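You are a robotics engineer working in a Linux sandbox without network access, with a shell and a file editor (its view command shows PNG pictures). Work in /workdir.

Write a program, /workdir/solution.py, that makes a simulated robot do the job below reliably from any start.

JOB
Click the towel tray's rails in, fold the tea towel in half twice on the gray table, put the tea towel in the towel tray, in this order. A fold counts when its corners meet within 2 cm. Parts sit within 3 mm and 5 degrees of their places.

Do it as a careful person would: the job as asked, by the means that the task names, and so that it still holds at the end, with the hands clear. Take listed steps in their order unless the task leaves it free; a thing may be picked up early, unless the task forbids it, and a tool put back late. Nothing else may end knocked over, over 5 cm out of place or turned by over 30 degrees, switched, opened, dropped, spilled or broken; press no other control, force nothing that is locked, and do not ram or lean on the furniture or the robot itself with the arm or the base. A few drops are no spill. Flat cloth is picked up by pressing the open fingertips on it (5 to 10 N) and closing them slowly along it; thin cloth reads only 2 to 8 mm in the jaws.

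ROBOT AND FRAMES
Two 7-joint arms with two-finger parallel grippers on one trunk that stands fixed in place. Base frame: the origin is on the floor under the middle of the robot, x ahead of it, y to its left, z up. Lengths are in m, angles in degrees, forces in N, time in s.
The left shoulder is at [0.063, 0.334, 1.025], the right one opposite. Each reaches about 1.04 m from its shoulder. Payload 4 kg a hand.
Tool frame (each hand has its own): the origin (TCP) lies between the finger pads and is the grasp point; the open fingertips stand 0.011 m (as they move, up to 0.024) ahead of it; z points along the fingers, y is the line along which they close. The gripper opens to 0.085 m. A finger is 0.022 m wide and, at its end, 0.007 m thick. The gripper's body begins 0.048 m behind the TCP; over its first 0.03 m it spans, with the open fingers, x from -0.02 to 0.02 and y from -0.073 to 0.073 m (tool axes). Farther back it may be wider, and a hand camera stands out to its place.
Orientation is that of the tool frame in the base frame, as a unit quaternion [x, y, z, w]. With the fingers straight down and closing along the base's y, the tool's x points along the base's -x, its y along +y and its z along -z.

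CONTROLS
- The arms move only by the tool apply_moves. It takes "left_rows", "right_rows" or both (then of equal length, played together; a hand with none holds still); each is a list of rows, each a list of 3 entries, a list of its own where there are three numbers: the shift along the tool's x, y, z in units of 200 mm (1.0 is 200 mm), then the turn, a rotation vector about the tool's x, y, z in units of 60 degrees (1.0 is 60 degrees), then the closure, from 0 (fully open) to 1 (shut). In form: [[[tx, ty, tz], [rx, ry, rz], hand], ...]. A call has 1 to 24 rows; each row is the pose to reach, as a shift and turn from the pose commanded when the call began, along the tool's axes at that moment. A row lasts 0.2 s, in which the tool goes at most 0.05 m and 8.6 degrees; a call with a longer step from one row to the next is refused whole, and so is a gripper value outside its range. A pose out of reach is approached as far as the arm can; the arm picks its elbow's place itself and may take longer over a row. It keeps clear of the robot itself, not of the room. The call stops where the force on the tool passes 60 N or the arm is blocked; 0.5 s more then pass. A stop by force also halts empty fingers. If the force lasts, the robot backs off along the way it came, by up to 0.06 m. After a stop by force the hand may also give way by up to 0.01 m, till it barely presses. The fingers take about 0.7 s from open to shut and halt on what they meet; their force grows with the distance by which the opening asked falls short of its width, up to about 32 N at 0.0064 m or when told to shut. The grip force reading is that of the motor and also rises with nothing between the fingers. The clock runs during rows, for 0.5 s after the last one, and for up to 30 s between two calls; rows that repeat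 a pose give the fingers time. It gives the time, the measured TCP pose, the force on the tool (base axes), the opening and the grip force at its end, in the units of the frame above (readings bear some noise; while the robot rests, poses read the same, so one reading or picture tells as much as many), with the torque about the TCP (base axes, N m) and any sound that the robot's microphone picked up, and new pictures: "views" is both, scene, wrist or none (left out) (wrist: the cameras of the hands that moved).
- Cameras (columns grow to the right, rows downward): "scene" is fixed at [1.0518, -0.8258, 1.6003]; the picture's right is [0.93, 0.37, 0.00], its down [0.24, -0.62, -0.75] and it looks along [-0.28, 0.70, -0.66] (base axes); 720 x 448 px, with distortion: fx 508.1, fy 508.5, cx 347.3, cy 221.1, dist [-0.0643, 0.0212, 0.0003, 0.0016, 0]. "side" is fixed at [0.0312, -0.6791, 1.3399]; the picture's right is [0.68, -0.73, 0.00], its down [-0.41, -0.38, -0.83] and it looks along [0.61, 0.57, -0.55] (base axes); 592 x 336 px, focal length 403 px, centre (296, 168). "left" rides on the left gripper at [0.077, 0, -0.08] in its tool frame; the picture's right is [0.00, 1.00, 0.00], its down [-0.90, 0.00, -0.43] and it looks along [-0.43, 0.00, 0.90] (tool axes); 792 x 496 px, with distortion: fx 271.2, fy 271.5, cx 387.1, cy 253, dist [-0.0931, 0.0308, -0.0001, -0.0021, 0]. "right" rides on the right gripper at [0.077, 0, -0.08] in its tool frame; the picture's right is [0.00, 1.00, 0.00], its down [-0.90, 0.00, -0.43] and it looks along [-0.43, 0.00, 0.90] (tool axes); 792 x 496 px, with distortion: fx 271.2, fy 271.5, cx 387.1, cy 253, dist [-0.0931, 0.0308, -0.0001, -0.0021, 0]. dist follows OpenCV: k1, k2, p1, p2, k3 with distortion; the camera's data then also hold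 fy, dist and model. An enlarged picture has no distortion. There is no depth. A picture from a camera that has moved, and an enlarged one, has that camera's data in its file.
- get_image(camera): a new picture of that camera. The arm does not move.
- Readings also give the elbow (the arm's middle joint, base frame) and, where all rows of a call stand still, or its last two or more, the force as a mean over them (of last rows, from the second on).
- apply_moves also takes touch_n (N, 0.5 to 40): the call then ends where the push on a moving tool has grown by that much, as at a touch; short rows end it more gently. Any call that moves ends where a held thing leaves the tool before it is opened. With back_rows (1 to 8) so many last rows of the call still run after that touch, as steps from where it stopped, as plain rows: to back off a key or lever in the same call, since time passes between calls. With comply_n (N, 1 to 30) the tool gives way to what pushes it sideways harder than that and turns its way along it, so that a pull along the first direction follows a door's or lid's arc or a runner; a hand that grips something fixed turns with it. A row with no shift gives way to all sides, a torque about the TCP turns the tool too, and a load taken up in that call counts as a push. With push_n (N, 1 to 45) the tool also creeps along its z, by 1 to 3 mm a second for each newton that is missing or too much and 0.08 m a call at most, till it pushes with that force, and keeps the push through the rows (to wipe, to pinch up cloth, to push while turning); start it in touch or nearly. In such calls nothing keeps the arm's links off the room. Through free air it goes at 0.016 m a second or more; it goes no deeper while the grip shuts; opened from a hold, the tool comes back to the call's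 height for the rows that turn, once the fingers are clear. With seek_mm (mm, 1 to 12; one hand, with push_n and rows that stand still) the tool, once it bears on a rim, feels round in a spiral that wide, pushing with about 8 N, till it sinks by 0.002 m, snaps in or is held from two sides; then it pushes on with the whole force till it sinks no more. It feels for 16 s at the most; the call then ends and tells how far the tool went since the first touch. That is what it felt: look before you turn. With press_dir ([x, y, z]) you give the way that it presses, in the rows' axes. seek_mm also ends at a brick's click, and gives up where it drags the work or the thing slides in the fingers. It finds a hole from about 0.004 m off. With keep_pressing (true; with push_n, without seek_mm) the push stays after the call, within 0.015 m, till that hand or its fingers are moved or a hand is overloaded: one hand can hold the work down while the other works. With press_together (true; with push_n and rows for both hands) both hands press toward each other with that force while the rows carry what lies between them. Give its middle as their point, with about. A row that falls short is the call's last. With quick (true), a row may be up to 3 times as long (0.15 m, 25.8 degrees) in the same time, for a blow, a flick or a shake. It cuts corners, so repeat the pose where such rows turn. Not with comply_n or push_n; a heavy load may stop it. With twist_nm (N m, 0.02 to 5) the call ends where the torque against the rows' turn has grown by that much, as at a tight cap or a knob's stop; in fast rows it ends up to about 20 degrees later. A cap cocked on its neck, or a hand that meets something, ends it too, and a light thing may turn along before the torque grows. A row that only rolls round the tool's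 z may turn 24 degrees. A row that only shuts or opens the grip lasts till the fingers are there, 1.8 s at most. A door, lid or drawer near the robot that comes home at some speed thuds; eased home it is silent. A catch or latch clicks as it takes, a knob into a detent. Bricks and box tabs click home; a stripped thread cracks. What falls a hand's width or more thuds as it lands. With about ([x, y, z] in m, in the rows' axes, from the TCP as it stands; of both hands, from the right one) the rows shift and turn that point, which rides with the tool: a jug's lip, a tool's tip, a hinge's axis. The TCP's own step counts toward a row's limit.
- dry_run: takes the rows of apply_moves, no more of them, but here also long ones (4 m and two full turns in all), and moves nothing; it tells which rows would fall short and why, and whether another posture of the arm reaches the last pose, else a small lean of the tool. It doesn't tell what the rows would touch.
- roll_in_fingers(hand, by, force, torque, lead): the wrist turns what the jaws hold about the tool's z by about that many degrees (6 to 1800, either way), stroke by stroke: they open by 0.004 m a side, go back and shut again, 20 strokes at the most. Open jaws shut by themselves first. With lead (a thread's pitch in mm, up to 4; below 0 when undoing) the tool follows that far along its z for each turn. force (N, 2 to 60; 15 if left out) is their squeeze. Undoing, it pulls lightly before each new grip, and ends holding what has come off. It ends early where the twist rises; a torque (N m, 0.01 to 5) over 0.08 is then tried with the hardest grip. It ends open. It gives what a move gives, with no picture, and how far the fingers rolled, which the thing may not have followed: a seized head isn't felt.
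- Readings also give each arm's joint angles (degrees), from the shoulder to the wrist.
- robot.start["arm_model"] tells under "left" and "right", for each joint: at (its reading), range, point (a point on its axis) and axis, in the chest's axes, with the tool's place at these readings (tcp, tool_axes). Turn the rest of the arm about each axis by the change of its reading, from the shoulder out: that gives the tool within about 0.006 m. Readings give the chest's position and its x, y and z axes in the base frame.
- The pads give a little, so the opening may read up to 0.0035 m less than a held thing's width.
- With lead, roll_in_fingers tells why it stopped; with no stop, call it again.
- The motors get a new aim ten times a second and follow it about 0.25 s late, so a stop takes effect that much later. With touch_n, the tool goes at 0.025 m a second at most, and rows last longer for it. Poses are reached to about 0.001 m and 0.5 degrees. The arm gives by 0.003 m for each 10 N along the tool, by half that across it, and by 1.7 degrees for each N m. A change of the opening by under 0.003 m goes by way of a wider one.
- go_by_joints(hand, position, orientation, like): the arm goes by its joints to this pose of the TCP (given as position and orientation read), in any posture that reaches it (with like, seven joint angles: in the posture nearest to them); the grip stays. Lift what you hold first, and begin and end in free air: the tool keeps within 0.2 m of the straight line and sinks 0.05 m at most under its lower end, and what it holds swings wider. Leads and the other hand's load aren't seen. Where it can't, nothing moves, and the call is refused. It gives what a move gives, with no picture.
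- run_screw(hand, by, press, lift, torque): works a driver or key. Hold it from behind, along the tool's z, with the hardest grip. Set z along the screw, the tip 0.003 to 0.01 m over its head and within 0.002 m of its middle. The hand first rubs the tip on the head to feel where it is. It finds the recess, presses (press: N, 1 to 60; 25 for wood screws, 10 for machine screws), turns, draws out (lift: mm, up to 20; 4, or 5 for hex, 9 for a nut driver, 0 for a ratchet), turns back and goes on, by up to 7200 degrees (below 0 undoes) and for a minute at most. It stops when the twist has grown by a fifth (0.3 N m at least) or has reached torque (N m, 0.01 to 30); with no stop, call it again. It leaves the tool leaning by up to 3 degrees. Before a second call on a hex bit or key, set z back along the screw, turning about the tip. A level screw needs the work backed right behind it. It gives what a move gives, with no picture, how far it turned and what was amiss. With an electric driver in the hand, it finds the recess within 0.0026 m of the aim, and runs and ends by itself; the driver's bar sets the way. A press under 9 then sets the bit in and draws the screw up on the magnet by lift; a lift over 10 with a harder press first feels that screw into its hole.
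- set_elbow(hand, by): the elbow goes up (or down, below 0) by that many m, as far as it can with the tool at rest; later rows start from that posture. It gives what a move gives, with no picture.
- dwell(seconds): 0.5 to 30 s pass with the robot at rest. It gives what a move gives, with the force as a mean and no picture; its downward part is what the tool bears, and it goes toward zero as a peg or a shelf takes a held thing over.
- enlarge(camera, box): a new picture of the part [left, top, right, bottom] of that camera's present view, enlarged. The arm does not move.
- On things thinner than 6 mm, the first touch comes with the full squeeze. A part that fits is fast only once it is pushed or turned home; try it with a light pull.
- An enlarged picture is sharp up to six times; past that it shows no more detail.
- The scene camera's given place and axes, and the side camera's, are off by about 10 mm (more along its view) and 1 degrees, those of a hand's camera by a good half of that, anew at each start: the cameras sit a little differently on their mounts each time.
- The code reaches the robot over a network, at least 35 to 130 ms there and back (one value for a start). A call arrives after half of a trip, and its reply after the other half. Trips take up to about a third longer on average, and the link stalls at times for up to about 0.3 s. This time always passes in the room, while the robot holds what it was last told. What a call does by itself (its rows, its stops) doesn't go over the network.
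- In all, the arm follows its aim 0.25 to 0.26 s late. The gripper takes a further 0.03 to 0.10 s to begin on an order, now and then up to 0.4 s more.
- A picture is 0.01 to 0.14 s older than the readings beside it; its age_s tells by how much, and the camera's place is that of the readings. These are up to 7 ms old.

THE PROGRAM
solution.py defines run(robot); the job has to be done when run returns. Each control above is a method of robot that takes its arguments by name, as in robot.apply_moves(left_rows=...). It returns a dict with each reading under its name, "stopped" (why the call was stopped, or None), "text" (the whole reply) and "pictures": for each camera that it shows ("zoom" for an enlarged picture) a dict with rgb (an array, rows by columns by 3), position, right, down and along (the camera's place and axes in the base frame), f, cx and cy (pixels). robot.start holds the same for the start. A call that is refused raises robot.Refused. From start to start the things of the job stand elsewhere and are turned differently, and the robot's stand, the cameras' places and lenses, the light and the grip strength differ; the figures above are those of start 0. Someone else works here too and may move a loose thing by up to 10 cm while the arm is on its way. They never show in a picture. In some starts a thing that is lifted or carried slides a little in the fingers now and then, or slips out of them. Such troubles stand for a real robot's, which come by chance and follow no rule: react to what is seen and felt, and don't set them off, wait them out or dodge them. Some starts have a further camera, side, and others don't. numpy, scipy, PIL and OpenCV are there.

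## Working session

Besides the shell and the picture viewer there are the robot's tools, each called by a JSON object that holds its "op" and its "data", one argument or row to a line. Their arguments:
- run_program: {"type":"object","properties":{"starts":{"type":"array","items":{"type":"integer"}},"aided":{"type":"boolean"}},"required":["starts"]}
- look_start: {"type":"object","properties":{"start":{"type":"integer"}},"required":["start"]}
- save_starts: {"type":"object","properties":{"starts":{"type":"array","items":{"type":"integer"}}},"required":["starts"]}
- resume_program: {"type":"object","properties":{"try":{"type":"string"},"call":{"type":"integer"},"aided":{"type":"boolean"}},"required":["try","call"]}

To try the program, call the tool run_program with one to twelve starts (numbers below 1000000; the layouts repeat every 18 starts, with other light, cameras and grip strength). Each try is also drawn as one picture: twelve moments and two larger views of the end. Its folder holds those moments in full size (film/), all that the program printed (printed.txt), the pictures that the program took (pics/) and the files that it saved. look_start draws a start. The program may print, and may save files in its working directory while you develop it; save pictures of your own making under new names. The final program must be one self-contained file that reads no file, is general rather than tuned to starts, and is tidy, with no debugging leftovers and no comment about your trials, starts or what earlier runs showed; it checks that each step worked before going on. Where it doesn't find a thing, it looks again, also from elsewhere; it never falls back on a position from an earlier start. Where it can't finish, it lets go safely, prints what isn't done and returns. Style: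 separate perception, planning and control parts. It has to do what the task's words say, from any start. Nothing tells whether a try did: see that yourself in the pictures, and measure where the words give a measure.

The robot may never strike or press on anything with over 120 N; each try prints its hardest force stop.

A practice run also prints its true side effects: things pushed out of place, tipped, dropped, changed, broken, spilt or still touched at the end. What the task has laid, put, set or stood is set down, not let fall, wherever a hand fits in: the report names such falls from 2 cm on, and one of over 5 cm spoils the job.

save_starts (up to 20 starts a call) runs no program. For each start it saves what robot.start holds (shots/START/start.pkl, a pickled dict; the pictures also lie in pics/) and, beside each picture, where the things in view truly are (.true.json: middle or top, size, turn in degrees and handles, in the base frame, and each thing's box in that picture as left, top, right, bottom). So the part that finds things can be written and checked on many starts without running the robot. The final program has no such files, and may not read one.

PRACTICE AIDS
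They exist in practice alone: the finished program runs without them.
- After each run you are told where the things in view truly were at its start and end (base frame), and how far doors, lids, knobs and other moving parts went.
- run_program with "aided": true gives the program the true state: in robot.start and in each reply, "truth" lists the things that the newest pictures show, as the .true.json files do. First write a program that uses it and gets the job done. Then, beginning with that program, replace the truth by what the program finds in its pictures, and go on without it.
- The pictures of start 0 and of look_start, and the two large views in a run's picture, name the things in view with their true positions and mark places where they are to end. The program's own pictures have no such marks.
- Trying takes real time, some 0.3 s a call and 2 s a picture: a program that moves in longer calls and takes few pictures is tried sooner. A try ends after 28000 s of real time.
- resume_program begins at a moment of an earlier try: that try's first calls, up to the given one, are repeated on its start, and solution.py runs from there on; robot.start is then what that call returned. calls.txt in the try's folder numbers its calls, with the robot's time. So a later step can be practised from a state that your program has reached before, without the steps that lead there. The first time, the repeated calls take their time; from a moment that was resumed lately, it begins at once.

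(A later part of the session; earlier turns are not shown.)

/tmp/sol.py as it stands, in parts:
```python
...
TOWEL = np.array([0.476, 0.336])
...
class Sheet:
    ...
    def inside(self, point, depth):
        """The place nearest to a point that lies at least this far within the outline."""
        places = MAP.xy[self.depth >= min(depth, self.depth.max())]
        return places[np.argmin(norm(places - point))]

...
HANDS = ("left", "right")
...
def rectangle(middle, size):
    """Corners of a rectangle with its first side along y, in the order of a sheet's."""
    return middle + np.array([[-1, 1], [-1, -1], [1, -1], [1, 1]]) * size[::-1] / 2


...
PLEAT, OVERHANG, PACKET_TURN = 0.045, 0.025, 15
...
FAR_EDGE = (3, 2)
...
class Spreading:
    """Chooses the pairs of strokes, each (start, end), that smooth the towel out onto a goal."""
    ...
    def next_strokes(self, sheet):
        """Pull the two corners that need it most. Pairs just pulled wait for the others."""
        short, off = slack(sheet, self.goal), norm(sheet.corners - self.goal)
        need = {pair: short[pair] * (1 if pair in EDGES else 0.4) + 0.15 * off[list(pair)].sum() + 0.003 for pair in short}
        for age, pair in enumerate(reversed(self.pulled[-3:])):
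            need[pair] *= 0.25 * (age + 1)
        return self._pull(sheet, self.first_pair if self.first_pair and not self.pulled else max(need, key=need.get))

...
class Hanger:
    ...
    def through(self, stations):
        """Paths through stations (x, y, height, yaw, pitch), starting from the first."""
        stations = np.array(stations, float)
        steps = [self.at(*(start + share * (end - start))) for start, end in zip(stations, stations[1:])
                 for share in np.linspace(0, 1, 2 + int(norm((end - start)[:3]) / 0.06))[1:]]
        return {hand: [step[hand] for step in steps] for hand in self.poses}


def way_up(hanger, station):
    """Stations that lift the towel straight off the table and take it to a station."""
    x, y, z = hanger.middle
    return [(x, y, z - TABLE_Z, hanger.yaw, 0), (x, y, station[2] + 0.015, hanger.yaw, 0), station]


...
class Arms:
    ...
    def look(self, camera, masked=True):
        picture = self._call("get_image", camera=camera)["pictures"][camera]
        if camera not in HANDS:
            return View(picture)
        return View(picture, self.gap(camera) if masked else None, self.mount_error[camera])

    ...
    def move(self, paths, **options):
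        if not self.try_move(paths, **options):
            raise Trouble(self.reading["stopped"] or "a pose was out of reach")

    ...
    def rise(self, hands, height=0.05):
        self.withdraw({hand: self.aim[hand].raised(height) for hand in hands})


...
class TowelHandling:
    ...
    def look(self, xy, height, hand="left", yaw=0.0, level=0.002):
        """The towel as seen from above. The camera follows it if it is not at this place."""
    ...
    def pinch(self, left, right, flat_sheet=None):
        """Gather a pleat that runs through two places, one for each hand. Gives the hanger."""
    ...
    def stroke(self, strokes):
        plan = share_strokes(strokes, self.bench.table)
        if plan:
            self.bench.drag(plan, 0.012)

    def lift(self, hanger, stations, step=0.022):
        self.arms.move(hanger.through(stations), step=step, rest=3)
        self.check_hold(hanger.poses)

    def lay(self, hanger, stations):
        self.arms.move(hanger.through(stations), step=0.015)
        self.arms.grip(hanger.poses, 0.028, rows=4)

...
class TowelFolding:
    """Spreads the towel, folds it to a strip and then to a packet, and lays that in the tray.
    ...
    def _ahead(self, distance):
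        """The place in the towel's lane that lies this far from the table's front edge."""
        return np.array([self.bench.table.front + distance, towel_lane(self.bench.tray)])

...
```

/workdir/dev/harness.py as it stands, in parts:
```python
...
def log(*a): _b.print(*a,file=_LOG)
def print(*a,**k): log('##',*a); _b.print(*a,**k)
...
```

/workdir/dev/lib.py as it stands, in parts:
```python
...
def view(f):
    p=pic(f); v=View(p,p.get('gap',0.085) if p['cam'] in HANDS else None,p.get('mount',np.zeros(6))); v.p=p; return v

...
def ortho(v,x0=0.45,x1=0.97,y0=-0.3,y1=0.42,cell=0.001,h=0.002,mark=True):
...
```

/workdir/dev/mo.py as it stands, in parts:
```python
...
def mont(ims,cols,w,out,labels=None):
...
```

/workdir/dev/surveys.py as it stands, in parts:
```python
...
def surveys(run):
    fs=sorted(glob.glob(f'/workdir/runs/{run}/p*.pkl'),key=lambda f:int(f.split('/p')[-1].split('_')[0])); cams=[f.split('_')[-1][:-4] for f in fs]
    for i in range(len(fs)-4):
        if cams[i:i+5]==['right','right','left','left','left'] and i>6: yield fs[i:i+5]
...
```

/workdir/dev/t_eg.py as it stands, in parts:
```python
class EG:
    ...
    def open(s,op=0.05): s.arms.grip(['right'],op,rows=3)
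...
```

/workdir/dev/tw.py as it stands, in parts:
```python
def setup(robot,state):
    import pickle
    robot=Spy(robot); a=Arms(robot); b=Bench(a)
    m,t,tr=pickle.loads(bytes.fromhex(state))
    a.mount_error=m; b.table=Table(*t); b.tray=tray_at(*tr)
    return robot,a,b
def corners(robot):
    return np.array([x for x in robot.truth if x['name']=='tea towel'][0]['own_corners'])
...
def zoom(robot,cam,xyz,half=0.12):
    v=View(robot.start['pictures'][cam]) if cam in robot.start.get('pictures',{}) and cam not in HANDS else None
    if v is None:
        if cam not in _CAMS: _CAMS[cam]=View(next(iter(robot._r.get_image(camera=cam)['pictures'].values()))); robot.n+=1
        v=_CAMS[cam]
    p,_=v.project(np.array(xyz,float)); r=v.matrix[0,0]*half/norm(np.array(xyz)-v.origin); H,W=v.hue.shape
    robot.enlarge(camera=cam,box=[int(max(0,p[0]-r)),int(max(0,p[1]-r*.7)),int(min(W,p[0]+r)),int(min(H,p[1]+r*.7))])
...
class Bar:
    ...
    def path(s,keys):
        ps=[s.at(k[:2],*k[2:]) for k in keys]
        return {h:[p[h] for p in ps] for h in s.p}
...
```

```bash
cd /workdir; cat sp; grep -n "^pull\|^sheet\|^##\|^match" runs/095_start25/log.txt | cut -c1-170 | head -70
```

```text
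#!/usr/bin/env python
# sp cols width RUN:i,j,k ... : the i-th spreading looks of runs
import sys,re; sys.path.insert(0,'/workdir/dev')
from lib import *
ims=[];names=[]
for a in sys.argv[3:]:
    r,n=a.split(':'); L=open(f'/workdir/runs/{r}/log.txt').read().split('\n'); ks=[int(L[i-1].split()[0]) for i,l in enumerate(L) if l.startswith('sheet 0')]
    for i in (range(len(ks)) if n=='' else map(int,n.split(','))):
        v=view(glob.glob(f'/workdir/runs/{r}/p{ks[i]:03d}_*.pkl')[0]); ims.append(ortho(v,0.42,0.95,-0.32,0.38)); names.append(f'{r[4:]}:{i} p{ks[i]}')
mo.mont(ims,int(sys.argv[1]),int(sys.argv[2]),'/workdir/v/m.png',names)
97:## Rails: stopped in row 7 (left hand): the held thing left the tool; the commanded pose is now the measured one; looking again.
322:sheet 0 [[0.642, 0.144], [0.658, -0.01], [0.846, -0.046], [0.848, 0.185]] [0.155 0.231 0.191 0.21  0.279 0.272] rag 0.032
323:pull (0, 1)
330:sheet 0 [[0.527, 0.245], [0.544, -0.224], [0.765, -0.105], [0.833, 0.147]] [0.469 0.26  0.251 0.322 0.423 0.47 ] rag 0.035
331:pull (3, 2)
338:sheet 0 [[0.532, 0.211], [0.594, -0.25], [0.85, -0.153], [0.87, 0.246]] [0.465 0.399 0.273 0.339 0.483 0.568] rag 0.022
339:pull (1, 2)
347:sheet 0 [[0.581, 0.2], [0.533, -0.247], [0.827, -0.208], [0.893, 0.18]] [0.449 0.393 0.296 0.312 0.476 0.558] rag 0.040
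348:pull (0, 2)
355:sheet 0 [[0.555, 0.161], [0.579, -0.25], [0.866, -0.217], [0.898, 0.174]] [0.412 0.392 0.289 0.343 0.489 0.531] rag 0.057
356:pull (0, 1)
363:sheet 0 [[0.538, 0.253], [0.534, -0.219], [0.816, -0.17], [0.875, 0.223]] [0.472 0.398 0.286 0.338 0.506 0.558] rag 0.021
364:pull (3, 2)
371:sheet 0 [[0.564, 0.187], [0.589, -0.274], [0.871, -0.208], [0.895, 0.186]] [0.461 0.395 0.289 0.331 0.5   0.552] rag 0.017
372:pull sweep 0
383:sheet 0 [[0.505, 0.255], [0.476, -0.095], [0.712, -0.118], [0.77, 0.274]] [0.351 0.396 0.237 0.266 0.427 0.472] rag 0.070
384:pull (3, 2)
391:sheet 0 [[0.554, 0.152], [0.583, -0.255], [0.872, -0.222], [0.885, 0.164]] [0.408 0.386 0.291 0.331 0.491 0.517] rag 0.051
392:pull (0, 1)
399:sheet 0 [[0.531, 0.26], [0.53, -0.216], [0.814, -0.162], [0.864, 0.211]] [0.477 0.377 0.289 0.337 0.509 0.543] rag 0.036
400:pull (1, 2)
407:sheet 0 [[0.564, 0.197], [0.604, -0.258], [0.871, -0.208], [0.894, 0.178]] [0.457 0.387 0.272 0.331 0.508 0.524] rag 0.041
408:pull (3, 2)
415:sheet 0 [[0.547, 0.203], [0.623, -0.258], [0.88, -0.16], [0.878, 0.258]] [0.467 0.418 0.275 0.335 0.492 0.575] rag 0.049
416:pull sweep 0
427:sheet 0 [[0.498, 0.249], [0.49, -0.105], [0.696, -0.144], [0.774, 0.267]] [0.354 0.418 0.21  0.277 0.44  0.468] rag 0.054
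428:pull (3, 2)
435:sheet 0 [[0.543, 0.205], [0.578, -0.248], [0.858, -0.239], [0.879, 0.247]] [0.455 0.486 0.28  0.339 0.544 0.579] rag 0.019
436:pull (1, 2)
443:sheet 0 [[0.543, 0.21], [0.606, -0.245], [0.875, -0.225], [0.878, 0.245]] [0.459 0.47  0.27  0.336 0.547 0.56 ] rag 0.014
444:pull sweep 0
455:sheet 0 [[0.505, 0.262], [0.492, -0.113], [0.685, -0.209], [0.771, 0.268]] [0.375 0.484 0.215 0.267 0.504 0.472] rag 0.028
456:pull (3, 2)
463:sheet 0 [[0.531, 0.236], [0.577, -0.231], [0.875, -0.221], [0.873, 0.259]] [0.469 0.48  0.298 0.343 0.572 0.572] rag 0.022
464:pull (1, 2)
471:sheet 0 [[0.532, 0.236], [0.582, -0.232], [0.871, -0.216], [0.873, 0.258]] [0.47  0.474 0.289 0.342 0.565 0.569] rag 0.020
472:## Towel: the towel would not lie flat; looking again.
476:sheet 0 [[0.531, 0.237], [0.582, -0.232], [0.87, -0.216], [0.873, 0.258]] [0.471 0.474 0.288 0.343 0.566 0.569] rag 0.020
477:pull (1, 2)
484:sheet 0 [[0.532, 0.236], [0.583, -0.233], [0.874, -0.217], [0.873, 0.257]] [0.472 0.475 0.292 0.342 0.568 0.57 ] rag 0.021
485:pull sweep 1
497:sheet 0 [[0.501, 0.254], [0.501, -0.213], [0.749, -0.227], [0.757, 0.256]] [0.467 0.483 0.248 0.256 0.541 0.534] rag 0.013
498:pull (3, 2)
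505:sheet 0 [[0.542, 0.26], [0.543, -0.218], [0.868, -0.22], [0.865, 0.262]] [0.478 0.482 0.325 0.323 0.58  0.578] rag 0.009
506:pull (0, 3)
513:sheet 0 [[0.55, 0.259], [0.545, -0.216], [0.866, -0.219], [0.87, 0.26]] [0.476 0.479 0.321 0.32  0.573 0.577] rag 0.011
514:pull sweep 1
526:sheet 0 [[0.505, 0.257], [0.503, -0.215], [0.757, -0.221], [0.759, 0.261]] [0.472 0.482 0.254 0.254 0.541 0.54 ] rag 0.034
527:pull (3, 2)
534:sheet 0 [[0.545, 0.257], [0.545, -0.218], [0.87, -0.221], [0.867, 0.262]] [0.475 0.483 0.325 0.322 0.578 0.577] rag 0.005
535:pull (0, 3)
542:sheet 0 [[0.548, 0.257], [0.546, -0.218], [0.87, -0.221], [0.87, 0.259]] [0.475 0.48  0.325 0.322 0.577 0.576] rag 0.006
543:pull sweep 1
555:sheet 0 [[0.501, 0.255], [0.503, -0.218], [0.756, -0.224], [0.757, 0.26]] [0.473 0.483 0.253 0.256 0.542 0.541] rag 0.034
556:pull (3, 2)
563:sheet 0 [[0.545, 0.258], [0.547, -0.217], [0.868, -0.221], [0.867, 0.26]] [0.475 0.481 0.321 0.322 0.578 0.574] rag 0.009
564:pull (1, 2)
571:sheet 0 [[0.547, 0.257], [0.55, -0.22], [0.87, -0.219], [0.867, 0.26]] [0.477 0.479 0.321 0.32  0.575 0.575] rag 0.011
572:pull (0, 3)
579:sheet 0 [[0.545, 0.258], [0.549, -0.218], [0.87, -0.219], [0.867, 0.261]] [0.475 0.48  0.321 0.322 0.576 0.575] rag 0.009
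580:pull (1, 2)
587:sheet 0 [[0.544, 0.259], [0.547, -0.22], [0.872, -0.219], [0.867, 0.261]] [0.479 0.481 0.325 0.322 0.58  0.578] rag 0.012
588:pull (0, 3)
595:sheet 0 [[0.543, 0.257], [0.547, -0.218], [0.871, -0.219], [0.866, 0.263]] [0.475 0.482 0.324 0.323 0.578 0.577] rag 0.011
599:match 5857 0.9545842581526379
601:match 5967 0.9336349924585219
604:## Towel: stopped in row 3 (right hand): the held thing left the tool; the commanded pose is now the measured one; looking again.
613:sheet 0 [[0.57, 0.262], [0.569, -0.215], [0.855, -0.221], [0.855, 0.267]] [0.477 0.488 0.286 0.285 0.56  0.561] rag 0.008
614:pull (0, 3)
621:sheet 0 [[0.542, 0.257], [0.567, -0.216], [0.853, -0.221], [0.868, 0.262]] [0.474 0.482 0.286 0.326 0.57  0.565] rag 0.008
```

```bash
cd /workdir; ./sp 5 400 095_start25:0,1,2,3,4,5,6,7,8,11,12,13,14,15,16,17,20,21,22,23,24,26,27,31,32
```

```text
(no output)
```

View /workdir/v/m.png

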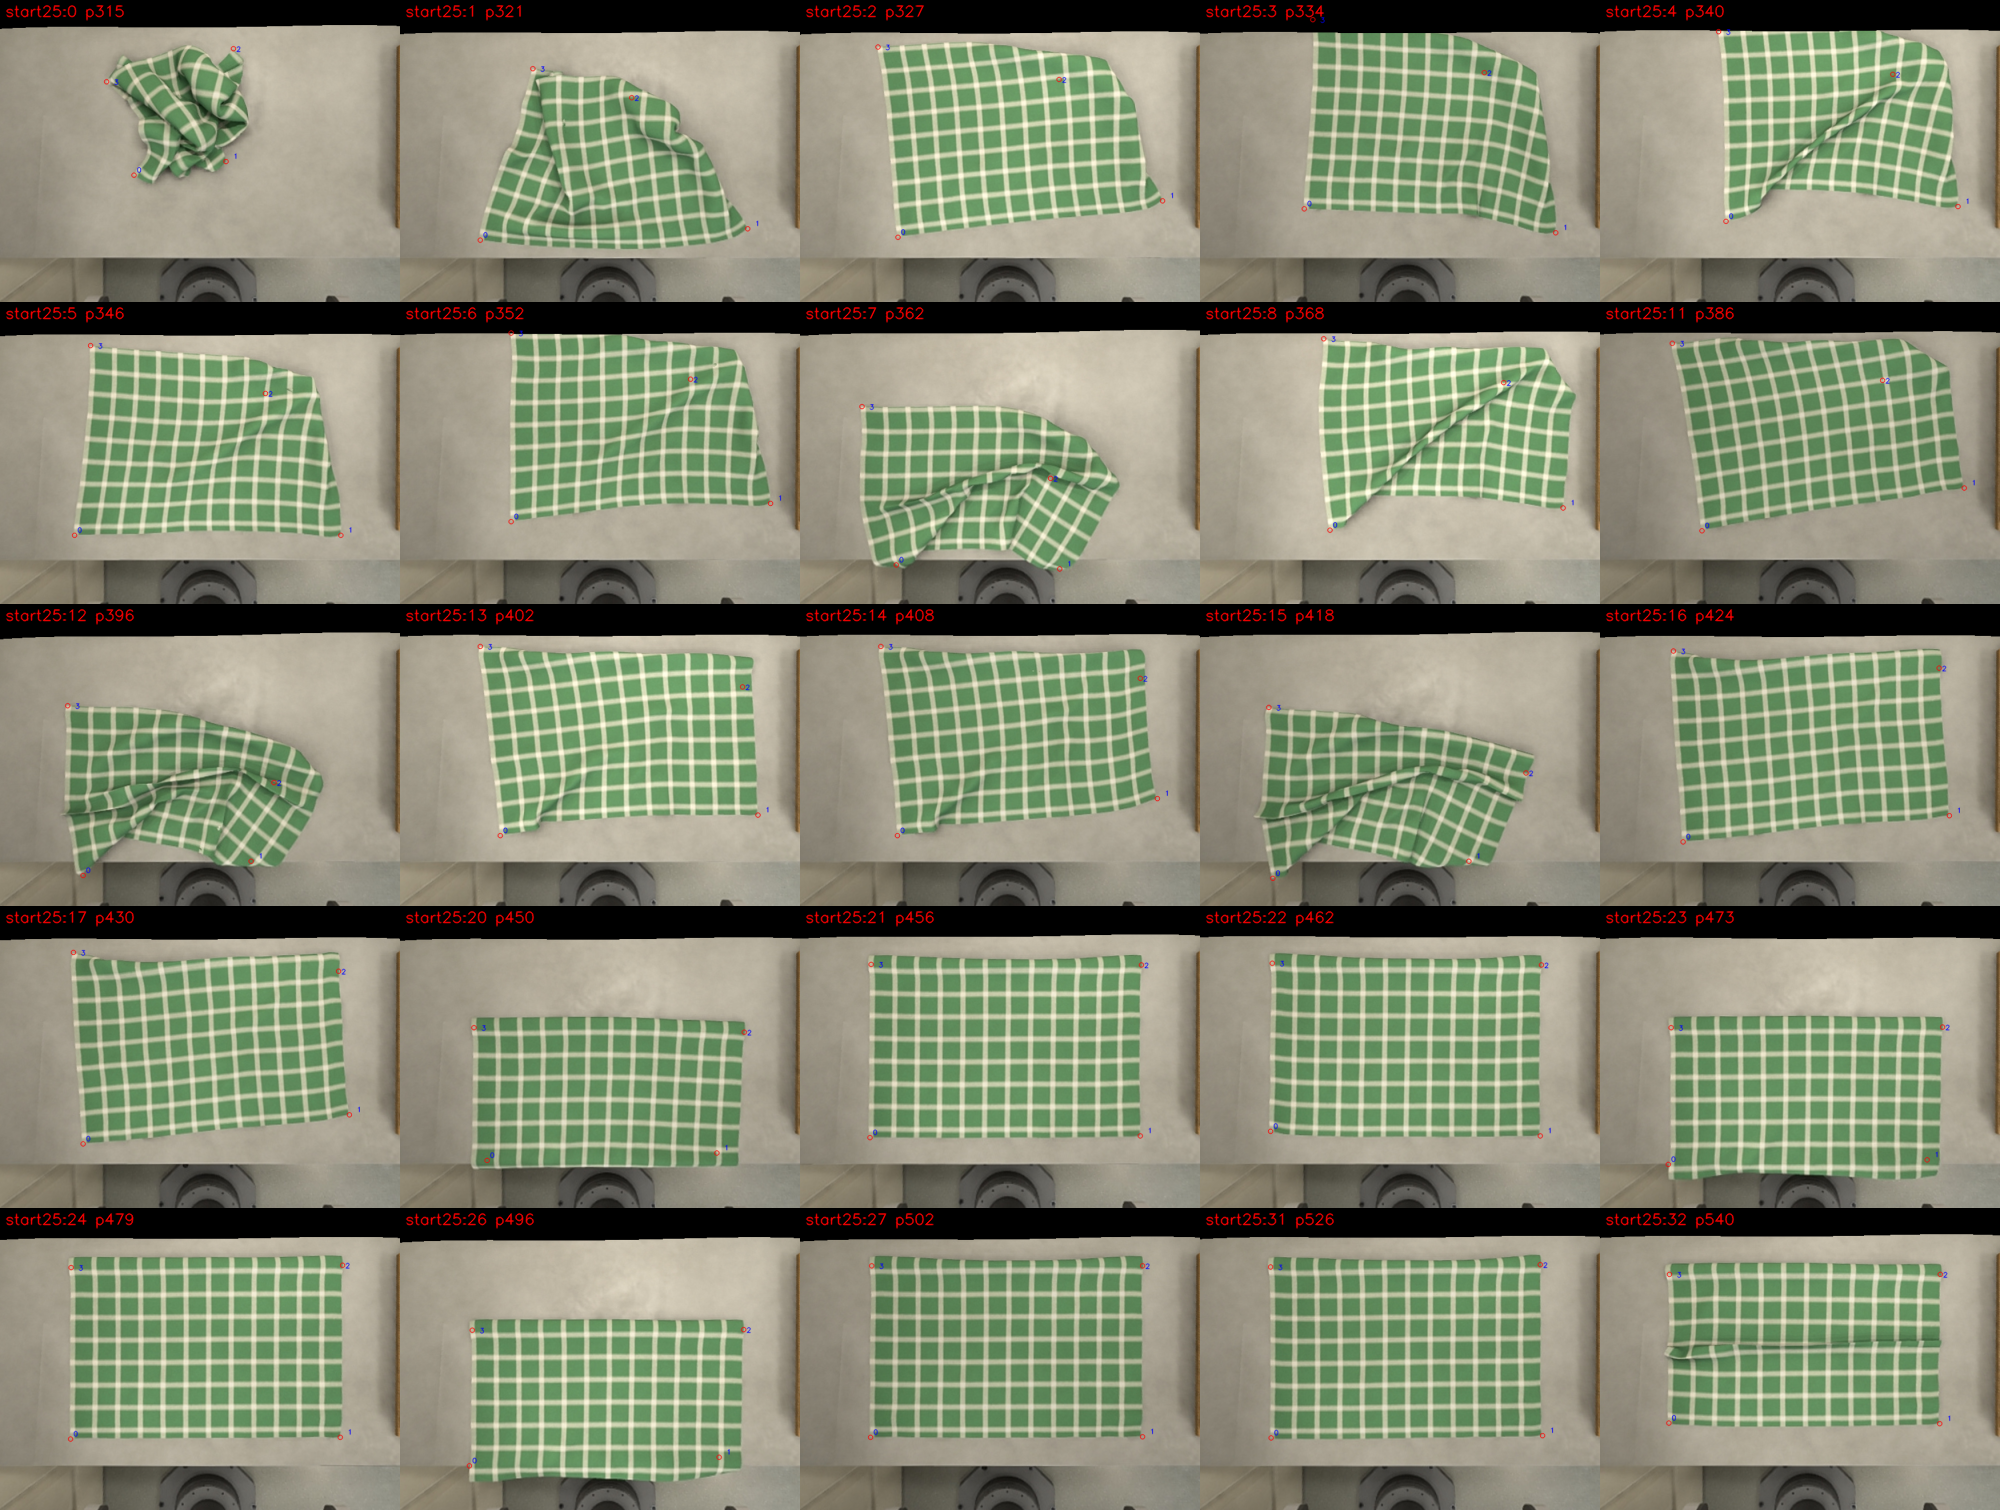

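```bash
cd /workdir; cat mkt dev/tw.py dev/r_s3.py; sed -n 485,497p runs/095_start25/log.txt | cut -c1-330; sed -n 600,606p runs/095_start25/log.txt | cut -c1-400;  grep -l "pull sweep 1" runs/0[7-9]*/log.txt
```

```text
#!/bin/bash
# mkt RUNDIR < test code : towel test with the state of that run
cd /workdir; (cat dev/tw.py; python -c "print('STATE=%r'%open('runs/$1/state.pkl','rb').read().hex())"; cat) | ./mk
def setup(robot,state):
    import pickle
    robot=Spy(robot); a=Arms(robot); b=Bench(a)
    m,t,tr=pickle.loads(bytes.fromhex(state))
    a.mount_error=m; b.table=Table(*t); b.tray=tray_at(*tr)
    return robot,a,b
def corners(robot):
    return np.array([x for x in robot.truth if x['name']=='tea towel'][0]['own_corners'])
def tip_len(opening): return 0.024-0.013*(opening/FULL_OPENING)**2.3
def tip_pose(xy,h,axes,opening=0.0):
    low=-np.clip(axes[2,0]*8,-1,1)*0.011
    return Pose(above(xy,h)-axes@[low,0,tip_len(opening)],axes)
def lean_axes(hand,xys,yaw=None,h=0.06,least=0):
    out=angle_of(np.mean(xys,axis=0)-SHOULDER[hand][:2]); yaw=out if yaw is None else yaw
    for lean in range(least,56,2):
        ax=hand_axes(yaw,lean)
        if all(within_reach(hand,tip_pose(xy,z,ax),0.005) for xy in xys for z in (0,h)): break
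    return ax
def top(b,y=0.08,x=0.64,h=0.36):
    b.travel({'right':parking_pose('right'),'left':viewing_pose('left',np.array([x,y]),h)},opening=FULL_OPENING,rest=3)
    return b.arms.look('left')
def push(a,tracks,n):
    h=next(iter(tracks))
    return a.play(tracks,push_n=n,press_dir=(-UP@a.aim[h].axes).tolist())
def drag2(b,moves,n=4,step=0.012,opening=0.0):
    a=b.arms; yaw={h:angle_of(np.mean(m,axis=0)-SHOULDER[h][:2]) for h,m in moves.items()}
    for lean in range(0,56,2):
        ax={h:hand_axes(yaw[h],lean) for h in moves}
        if all(within_reach(h,tip_pose(xy,z,ax[h]),0.005) for h,m in moves.items() for xy in m for z in (0,0.06)): break
    log('lean',lean)
    b.travel({h:tip_pose(m[0],0.05,ax[h]) for h,m in moves.items()},opening=opening)
    a.move({h:[tip_pose(m[0],0.008,ax[h])] for h,m in moves.items()},step=0.012)
    cnt=int(min(19,max(norm(m[1]-m[0]) for m in moves.values())/step+1))
    push(a,{h:[(a.aim[h].moved(np.append(m[1]-m[0],0)*s),opening) for s in [0]*5+list(np.arange(1,cnt+1)/cnt)] for h,m in moves.items()},n)
    a.move({h:[a.aim[h].raised(0.04)] for h in moves})
def hold(b,h,xy,n=8,least=0):
    a=b.arms; ax=lean_axes(h,[xy],least=least)
    b.travel({h:tip_pose(xy,0.05,ax)},opening=0.0)
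    a.move({h:[tip_pose(xy,0.008,ax)]},step=0.012)
    a.press(h,n,rows=6,keep_pressing=True)
def rise(a,*hs,d=0.05): a.move({h:[a.aim[h].raised(d)] for h in hs},step=0.02)
def ins(c,i,d=0.018): return c[i]+d*unit(c.mean(0)-c[i])
def zoom(robot,cam,xyz,half=0.12):
    v=View(robot.start['pictures'][cam]) if cam in robot.start.get('pictures',{}) and cam not in HANDS else None
    if v is None:
        if cam not in _CAMS: _CAMS[cam]=View(next(iter(robot._r.get_image(camera=cam)['pictures'].values()))); robot.n+=1
        v=_CAMS[cam]
    p,_=v.project(np.array(xyz,float)); r=v.matrix[0,0]*half/norm(np.array(xyz)-v.origin); H,W=v.hue.shape
    robot.enlarge(camera=cam,box=[int(max(0,p[0]-r)),int(max(0,p[1]-r*.7)),int(min(W,p[0]+r)),int(min(H,p[1]+r*.7))])
_CAMS={}
def pinch(b,spec,n=6,rows=8):
    # spec: hand -> (xy, axes, opening)
    a=b.arms
    for h,(xy,ax,op) in spec.items(): a.opening[h]=op
    b.travel({h:tip_pose(xy,0.05,ax,op) for h,(xy,ax,op) in spec.items()})
    a.move({h:[tip_pose(xy,0.01,ax,op)] for h,(xy,ax,op) in spec.items()},step=0.012,rest=1)
    for h,(xy,ax,op) in spec.items():
        push(a,{h:[(a.aim[h],w) for w in [op]*6+list(np.linspace(op,0,rows+1)[1:])+[0,0]]},n)
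def arc(p,q,ax0,ax1,peak,end=0.008,n=12):
    out=[]
    for s in np.linspace(0,1,n+1)[1:]:
        t=(1-np.cos(np.pi*s))/2*0.5+0.5*s
        ax=Pose(np.zeros(3),ax0).toward(Pose(np.zeros(3),ax1),t).axes
        out.append(tip_pose(p+(q-p)*t,peak*np.sin(np.pi*s)+end*s,ax))
    return out
def pinch(b,spec,n=6,rows=8):
    # spec: hand -> (xy, axes, opening, final xy)
    a=b.arms
    for h,(xy,ax,op,e) in spec.items(): a.opening[h]=op
    b.travel({h:tip_pose(xy,0.05,ax,op) for h,(xy,ax,op,e) in spec.items()})
    a.move({h:[tip_pose(xy,0.012,ax,op)] for h,(xy,ax,op,e) in spec.items()},step=0.012,rest=1)
    for h,(xy,ax,op,e) in spec.items():
        push(a,{h:[(a.aim[h].moved(np.append(e-xy,0)*(1-w/op)),w) for w in [op]*6+list(np.linspace(op,0,rows+1)[1:])+[0,0]]},n)
def tent(p,q,y0,y1,l0,l1,end=0.006,n=12,bulge=0.15,slack=0.0):
    out=[]; R=norm(q-p)/2
    for s in np.linspace(0,1,n+1)[1:]:
        z=(R-slack)*((1-bulge)*(1-abs(2*s-1))+bulge*np.sqrt(1-(2*s-1)**2))
        t=np.clip((s-0.1)/0.8,0,1)
        out.append(tip_pose(p+(q-p)*s,z+end*s,hand_axes(y0+(y1-y0)*t,l0+(l1-l0)*t)))
    return out
def release(a,outs,op=0.03,wipe=0.04):
    a.play({h:[(a.aim[h].moved(np.append(u,0)*w/2),w) for w in np.linspace(0,op,6)[1:]]+[(a.aim[h].moved(np.append(u,0)*(op/2+w)),op) for w in np.linspace(0,wipe,7)] for h,u in outs.items()})
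    rise(a,*outs)
def lay_(P,axs,L,u,run=0.05,end=0.006,n=10):
    # P: hand->xy of the hang point; bottom edge touches, then hands go along u
    out={}
    for h in P:
        pts=[(0,L+0.012),(run*0.5,L-0.008),(run,L-0.025)]+[(run+(L-0.025-end)*s,(L-0.025)*(1-s)+end*s) for s in np.linspace(0,1,n+1)[1:]]
        out[h]=[tip_pose(P[h]+u*d,z,axs[h]) for d,z in pts]
    return out
def push(a,tracks,n):
    return a.play(tracks,push_n=n,press_dir=unit(sum(-UP@a.aim[h].axes for h in tracks)).tolist())
def pinch2(b,P,ax,op,n=6,rows=8):
    a=b.arms
    b.travel({h:tip_pose(P[h],0.05,ax[h],op) for h in P},opening=op)
    a.move({h:[tip_pose(P[h],0.01,ax[h],op)] for h in P},step=0.012,rest=1)
    push(a,{h:[(a.aim[h],w) for w in [op]*6+list(np.linspace(op,0,rows+1)[1:])+[0,0]] for h in P},n)
class Bar:
    """two hands as one rigid thing: frame at mid tips, yaw = direction from right to left hand"""
    def __init__(s,a,hands=HANDS,yaw=None):
        tips={h:a.aim[h].point([0,0,TIP]) for h in hands}; s.mid=np.mean(list(tips.values()),axis=0); s.mid[2]=TABLE_Z+0.003
        s.yaw=angle_of(tips['left']-tips['right']) if yaw is None else yaw; s.p=dict((h,a.aim[h]) for h in hands)
    def at(s,xy,z,yaw,roll=0):
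        R=turning(roll*np.append(heading(yaw),0))@turning((yaw-s.yaw)*UP)
        return {h:Pose(above(xy,z)+R@(p.position-s.mid),R@p.axes) for h,p in s.p.items()}
    def path(s,keys):
        ps=[s.at(k[:2],*k[2:]) for k in keys]
        return {h:[p[h] for p in ps] for h in s.p}
def dense(keys,n=4):
    keys=np.array(keys,float); return [a+(b-a)*s for a,b in zip(keys,keys[1:]) for s in np.linspace(0,1,n+1)[1:]]
def edge_axes(h,roll,lam):
    s=1 if h=='left' else -1
    return turning(np.array([0,-roll,0.]))@hand_axes(-90*s,lam)
def edge_pose(h,p,roll,lam):
    ax=edge_axes(h,roll,lam); return Pose(np.array(p)-ax@[0,0,0.013],ax)
def bar_path(keys,half,lam):
    return {h:[edge_pose(h,[k[0],k[1]+s*half,TABLE_Z+k[2]],k[3],lam) for k in keys] for h,s in (('left',1),('right',-1))}
def pinch1(t,h,xy,ax,op=0.045):
    a=t.arms
    t._come_down({h:(xy,ax)},op)
    a.press_along({h:[(a.aim[h],w) for w in [op]*5+list(np.linspace(op,0,10))+[0,0]]},6)
def shape(robot,tag,cam='scene',at=None,half=0.2):
    if at is None: robot.get_image(camera=cam)
    else: zoom(robot,cam,at,half)
    c=corners(robot); _b.print(tag,'max',int(1000*max(norm(p-q) for p in c for q in c)),'0-1',np.round((c[0]-c[1])*1000).astype(int),'2-1',np.round((c[2]-c[1])*1000).astype(int),'3-0',np.round((c[3]-c[0])*1000).astype(int),'gaps',[_ARMS[0].gap(h) for h in HANDS])
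def run(robot):
    robot,arms,bench=setup(robot,STATE); bench.filled_seats={0,1,2,3}; t=TowelFolding(bench); t.ATTEMPTS=1
    try: t.run()
    except Trouble as e: print(e)
pull sweep 1
440 t=886/1101  L [0.5708,0.2154,0.8238] F[-0.3,-0.2,0.4] g0.0453 J[16,42,6,87,-5,50,76] | R [0.6113,-0.2071,0.8192] F[0.5,0.3,-0.1] g0.0451 J[-5,52,-34,77,31,60,60] 
441 t=888/1104  L [0.569,0.2162,0.7685] F[0.2,-0.4,-0.4] g0.0453 J[16,47,5,89,-6,43,76] | R [0.611,-0.2069,0.7641] F[0.0,-1.0,-0.6] g0.0451 J[-4,56,-32,79,33,53,58] 
442 t=892/1114 {'push_n': 6} L [0.5702,0.2158,0.7657] F[-0.6,0.8,6.9] g0.0026 J[16,47,5,89,-5,42,76] | R [0.6129,-0.2063,0.7659] F[0.8,-0.4,5.5] g0.0023 J[-4,57,-32,78,33,53,59] 
443 t=898/1132  L [0.6777,0.2197,1.0852] F[0.0,-1.0,-0.2] g0.0026 J[13,39,6,43,-1,87,77] | R [0.7005,-0.1988,1.0866] F[-0.5,0.2,-0.7] g0.0023 J[3,47,-33,33,28,94,72] 
444 t=902/1144  L [0.8338,0.2332,1.0747] F[0.1,-0.6,0.0] g0.0026 J[10,48,6,33,0,68,82] | R [0.8329,-0.1914,1.0743] F[0.1,0.1,0.4] g0.0023 J[5,52,-31,30,35,72,68] 
445 t=908/1165  L [0.5742,0.2313,0.8399] F[0.0,0.3,0.2] g0.0026 J[13,41,4,86,-3,53,81] | R [0.5739,-0.1906,0.8406] F[0.2,0.8,-0.4] g0.0023 J[-4,47,-35,84,29,58,52] 
446 t=910/1173  L [0.485,0.2325,0.7756] F[-0.7,0.1,0.9] g0.0026 J[15,39,4,107,-4,33,81] | R [0.4819,-0.1896,0.7752] F[-0.5,0.6,-0.4] g0.0023 J[-1,44,-30,105,34,38,41] 
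447 t=912/1178  L [0.486,0.2323,0.7755] F[0.5,-0.3,0.6] g0.0281 J[15,39,4,107,-4,33,81] | R [0.4825,-0.1901,0.7747] F[0.6,0.3,0.2] g0.0274 J[-1,44,-30,105,34,38,41] 
448 t=913/1180  L [0.4865,0.2308,0.8254] F[-0.5,0.1,-0.4] g0.0281 J[16,34,4,105,-3,41,80] | R [0.4824,-0.1924,0.8243] F[-0.1,-0.7,-0.1] g0.0274 J[-4,39,-34,103,30,45,45] 
449 t=917/1186  L [0.6151,0.022,1.0784] F[0.4,0.4,-0.3] g0.0853 J[39,44,27,36,-16,94,-22] | R [0.5784,-0.4187,1.0387] F[0.1,-0.4,0.9] g0.0854 J[-29,15,-21,96,2,44,8] 
450 get_image left towel [[0.481, 0.254, 0.688], [0.492, -0.204, 0.68], [0.729, -0.223, 0.741], [0.737, 0.252, 0.741]] open 0.8 top 0.748 
sheet 0 [[0.501, 0.254], [0.501, -0.213], [0.749, -0.227], [0.757, 0.256]] [0.467 0.483 0.248 0.256 0.541 0.534] rag 0.013
530 get_image right 
match 5967 0.9336349924585219
531 t=1143/1565 {'push_n': 6} L [0.7058,0.244,0.7655] F[-0.5,-1.0,6.1] g0.0022 J[5,62,-4,55,3,62,80] | R [0.7061,-0.2061,0.7658] F[-0.2,1.0,5.2] g0.0061 J[2,66,-24,51,24,66,67] 
532 t=1144/1570  L [0.7041,0.243,0.7823] F[0.9,-0.2,1.2] g0.0017 J[5,60,-4,55,4,63,80] | R [0.7068,-0.2051,0.7832] F[-0.6,0.1,0.5] g0.0002 J[2,64,-24,50,24,68,67] ['stopped in row 3 (right hand): the held thing left the tool; the commanded pose is now the measured one']
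## Towel: stopped in row 3 (right hand): the held thing left the tool; the commanded pose is now the measured one; looking again.
533 t=1145/1574 {'touch_n': 8} L [0.7037,0.243,0.7816] F[0.3,-0.2,1.2] g0.0017 J[5,61,-4,55,4,63,80] 
534 t=1145/1577 {'touch_n': 5} L [0.7034,0.2431,0.7792] F[-0.2,-0.3,-0.7] g0.0017 J[5,61,-4,55,4,63,80] 
runs/095_start25/log.txt
```

```bash
cd /workdir; cat > dev/r_shake.py <<'E'
def run(robot):
    robot,arms,bench=setup(robot,STATE); bench.filled_seats={0,1,2,3}; t=TowelFolding(bench); hands=t.hands
    place=t._ahead(0.035 + TOWEL[1] / 2); edge,y=t._ahead(0); drop=TOWEL[1]-PLEAT
    def tell(tag):
        zoom(robot,'scene',[0.72,y,0.86],0.36); _b.print(tag,(corners(robot)[2:]*1000).round().astype(int).tolist())
    ways={'A':((drop+0.10,drop+0.025),(drop+0.085,drop-0.02),(drop-0.06,drop-0.035),(0.11,0.17),(0.015,0.03),(-0.012,0.012)),
          'old':((drop + 0.055, drop + 0.025), (drop - 0.025, drop - 0.025), (0.14,0.14),(0.015, 0.015), (-0.012, 0.012))}
    for name in ('A','old','A'):
        sheet=hands.look(place+[0.01,0],0.43)
        hanger = hands.pinch(*(sheet.inside(corner + [0.03, 0], 0.024) for corner in sheet.corners[:2]))
        laying=[(edge+a,y,h,90,0) for a,h in ways[name]]
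        up=way_up(hanger,laying[0])
        hands.lift(hanger,up[:2]); tell(name+' up')
        hands.lift(hanger,up[1:]); tell(name+' out')
        for i in range(3):
            arms.move(hanger.through(laying[i:i+2]),step=0.015); tell(f'{name} {i+1}')
        hands.lay(hanger,laying[3:]); arms.rise(HANDS)
        sheet=hands.look(place+[0.01,0],0.43)
        hands.stroke(Spreading(rectangle(place,TOWEL),0.008,FAR_EDGE).next_strokes(sheet))
    sheet=hands.look(place+[0.01,0],0.43)
E
./mkt 095_start25 < dev/r_shake.py
```

```text
(no output)
```

```bash
cd /workdir; cat > /tmp/a.py <<'E'
import sys; sys.path.insert(0,'/workdir/dev')
from lib import *
import re
seen=set(); out={}
for d in sorted(glob.glob('/workdir/runs/0[3-9]*_start*'))[::-1]:
    st=int(d.split('start')[1])
    if st in seen or not os.path.exists(d+'/log.txt'): continue
    L=open(d+'/log.txt').read().split('\n'); idx=[i for i,l in enumerate(L) if l.startswith('SURVEY')]
    if not idx or 'set()' not in L[idx[0]]: continue
    ns=[int(l.split()[0]) for l in L[:idx[0]] if 'get_image' in l][-6:]
    try: fs=[glob.glob(f'{d}/p{n:03d}_*.pkl')[0] for n in ns]
    except IndexError: continue
    if [f[-8:-4] for f in fs]!=['ight']*2+['left']*4: continue
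    seen.add(st)
    m=re.search(r'tray \[ *(\S+) +(\S+) *\]',L[idx[0]]); out[st]=(fs,[float(m[1]),float(m[2])])
pickle.dump(out,open('/workdir/dev/surveys.pkl','wb')); print(sorted(out))
ims=[];names=[]
for st in (17,15,5,12):
    for f in out[st][0][-2:]:
        v=view(f); im=ortho(v,0.42,0.97,0.2,0.7,h=0,mark=False)
        for y in np.arange(0.2,0.7,0.1): cv2.putText(im,'|%.1f'%y,(int((0.7-y)*1000)-2,540),0,0.5,(255,0,0))
        ims.append(im); names.append(str(st))
mo.mont(ims,4,450,'/workdir/v/m.png',names)
E
python /tmp/a.py
```

```text
[0, 1, 2, 3, 4, 5, 6, 7, 8, 9, 10, 11, 12, 13, 14, 15, 16, 17, 18, 19, 20, 23, 24, 25, 26, 27, 29, 31, 37, 38, 39, 40, 42, 44, 45, 46, 47, 48, 52, 53]
```

View /workdir/v/m.png

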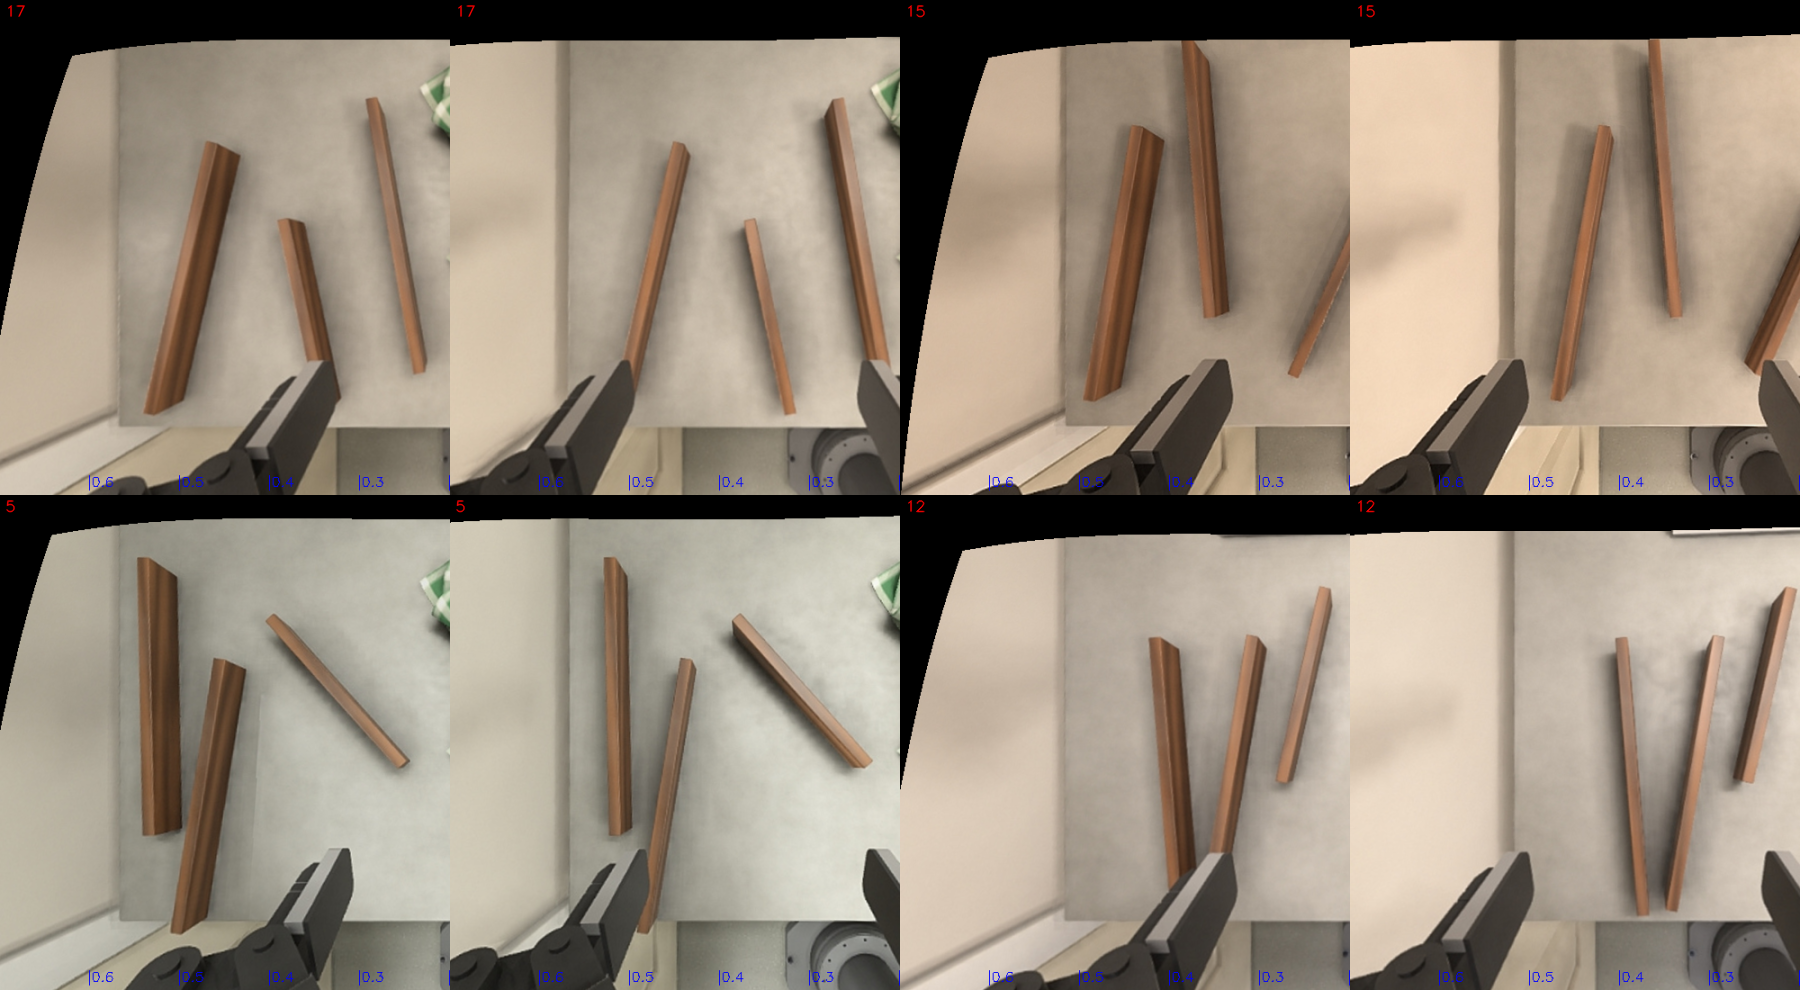

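{"op": "resume_program", "data": {
  "try": "095_start25",
  "call": 430,
  "aided": true
}}

```text
start 25: the program ran to its end; ended at 1031 s after 75 calls; force stops 0; side effects: none; picture: runs/100_start25/film.png
truly, at the start (base frame, m): long rail middle [0.692, 0.395, 0.757], turned -78.0 degrees; long rail middle [0.662, 0.258, 0.757], turned -89.0 degrees; short rail middle [0.649, 0.323, 0.757], turned -174.0 degrees; short rail middle [0.761, -0.23, 0.757], turned 175.0 degrees; tea towel middle [0.745, 0.053, 0.76], its own corners [[0.643, 0.146, 0.741], [0.667, -0.015, 0.741], [0.865, -0.028, 0.741], [0.807, 0.194, 0.741]], 25% lying open; gray table top [0.845, -0.075, 0.74], turned -90.0 degrees; towel tray top [0.71, -0.45, 0.749], turned -90.0 degrees; door lever middle [0.339, 0.522, 1.021], turned to -0.0 degrees (shut 0.0, open 40.0); towel tray middle [0.71, -0.45, 0.747], turned -90.0 degrees
truly, at the end (base frame, m): long rail middle [0.71, -0.325, 0.766], turned 89.0 degrees; long rail middle [0.708, -0.575, 0.766], turned 90.0 degrees; short rail middle [0.859, -0.451, 0.766], turned 90.0 degrees; short rail middle [0.559, -0.449, 0.766], turned 90.0 degrees; tea towel middle [0.699, 0.018, 0.741], its own corners [[0.53, 0.257, 0.741], [0.531, -0.218, 0.741], [0.867, -0.22, 0.741], [0.866, 0.257, 0.741]], 100% lying open; gray table top [0.845, -0.075, 0.74], turned -90.0 degrees; towel tray top [0.709, -0.45, 0.749], turned -90.0 degrees; towel tray middle [0.709, -0.45, 0.747], turned -90.0 degrees
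truly, parts that move: door lever turns from 0 (shut) to 40 (open) degrees: -0 at the start, -0 to -0 on the way, -0 at the end
A up [[601, -226, 767], [572, 246, 782]]
A out [[860, -208, 758], [900, 262, 774]]
A 1 [[884, -210, 741], [890, 251, 741]]
A 2 [[831, -210, 741], [807, 262, 741]]
A 3 [[816, -211, 741], [797, 261, 741]]
old up [[547, -218, 781], [561, 257, 781]]
old out [[822, -217, 771], [848, 256, 771]]
old 1 [[789, -217, 741], [839, 239, 741]]
old 2 [[790, -217, 741], [836, 243, 741]]
old 3 [[766, -221, 741], [801, 253, 741]]
A up [[562, -237, 782], [564, 238, 764]]
A out [[871, -227, 764], [886, 248, 752]]
A 1 [[885, -227, 741], [910, 239, 741]]
A 2 [[783, -223, 741], [825, 245, 741]]
A 3 [[782, -233, 741], [809, 242, 741]]
```

```bash
cd /workdir; grep -B1 "^sheet" runs/100_start25/log.txt | grep -v "^--" | cut -c1-190; ./show 100_start25 6 330
```

```text
2 get_image left towel [[0.533, 0.236, 0.741], [0.584, -0.232, 0.741], [0.836, -0.213, 0.741], [0.869, 0.253, 0.741]] open 0.9 top 0.758 
sheet 0 [[0.531, 0.235], [0.582, -0.231], [0.87, -0.215], [0.872, 0.258]] [0.47  0.473 0.288 0.342 0.564 0.569] rag 0.018
21 get_image left towel [[0.482, 0.232, 0.696], [0.483, -0.213, 0.708], [0.788, -0.216, 0.741], [0.775, 0.261, 0.741]] open 0.9 top 0.759 
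sheet 0 [[0.505, 0.25], [0.501, -0.216], [0.789, -0.215], [0.775, 0.265]] [0.466 0.48  0.288 0.271 0.545 0.554] rag 0.034
27 get_image left towel [[0.529, 0.256, 0.741], [0.532, -0.218, 0.741], [0.868, -0.219, 0.741], [0.865, 0.258, 0.741]] open 1.0 top 0.748 
sheet 0 [[0.527, 0.258], [0.53, -0.22], [0.87, -0.219], [0.869, 0.261]] [0.478 0.48  0.34  0.342 0.587 0.588] rag 0.006
45 get_image left towel [[0.492, 0.247, 0.706], [0.492, -0.212, 0.716], [0.739, -0.22, 0.741], [0.774, 0.255, 0.741]] open 0.89 top 0.757 
sheet 0 [[0.501, 0.255], [0.498, -0.219], [0.756, -0.224], [0.775, 0.258]] [0.474 0.483 0.258 0.274 0.543 0.551] rag 0.033
51 get_image left towel [[0.529, 0.246, 0.741], [0.55, -0.227, 0.741], [0.851, -0.218, 0.741], [0.866, 0.258, 0.741]] open 0.97 top 0.757 
sheet 0 [[0.527, 0.247], [0.549, -0.229], [0.87, -0.221], [0.867, 0.26]] [0.477 0.481 0.322 0.34  0.581 0.584] rag 0.011
69 get_image left towel [[0.484, 0.252, 0.703], [0.487, -0.213, 0.69], [0.771, -0.231, 0.741], [0.786, 0.246, 0.741]] open 0.89 top 0.745 
sheet 0 [[0.503, 0.251], [0.503, -0.219], [0.772, -0.231], [0.787, 0.25]] [0.47  0.481 0.269 0.284 0.552 0.548] rag 0.015
75 get_image left towel [[0.53, 0.257, 0.741], [0.531, -0.218, 0.741], [0.867, -0.22, 0.741], [0.866, 0.257, 0.741]] open 1.0 top 0.744 
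sheet 0 [[0.53, 0.257], [0.531, -0.216], [0.869, -0.221], [0.87, 0.26]] [0.473 0.482 0.339 0.34  0.587 0.585] rag 0.006
```

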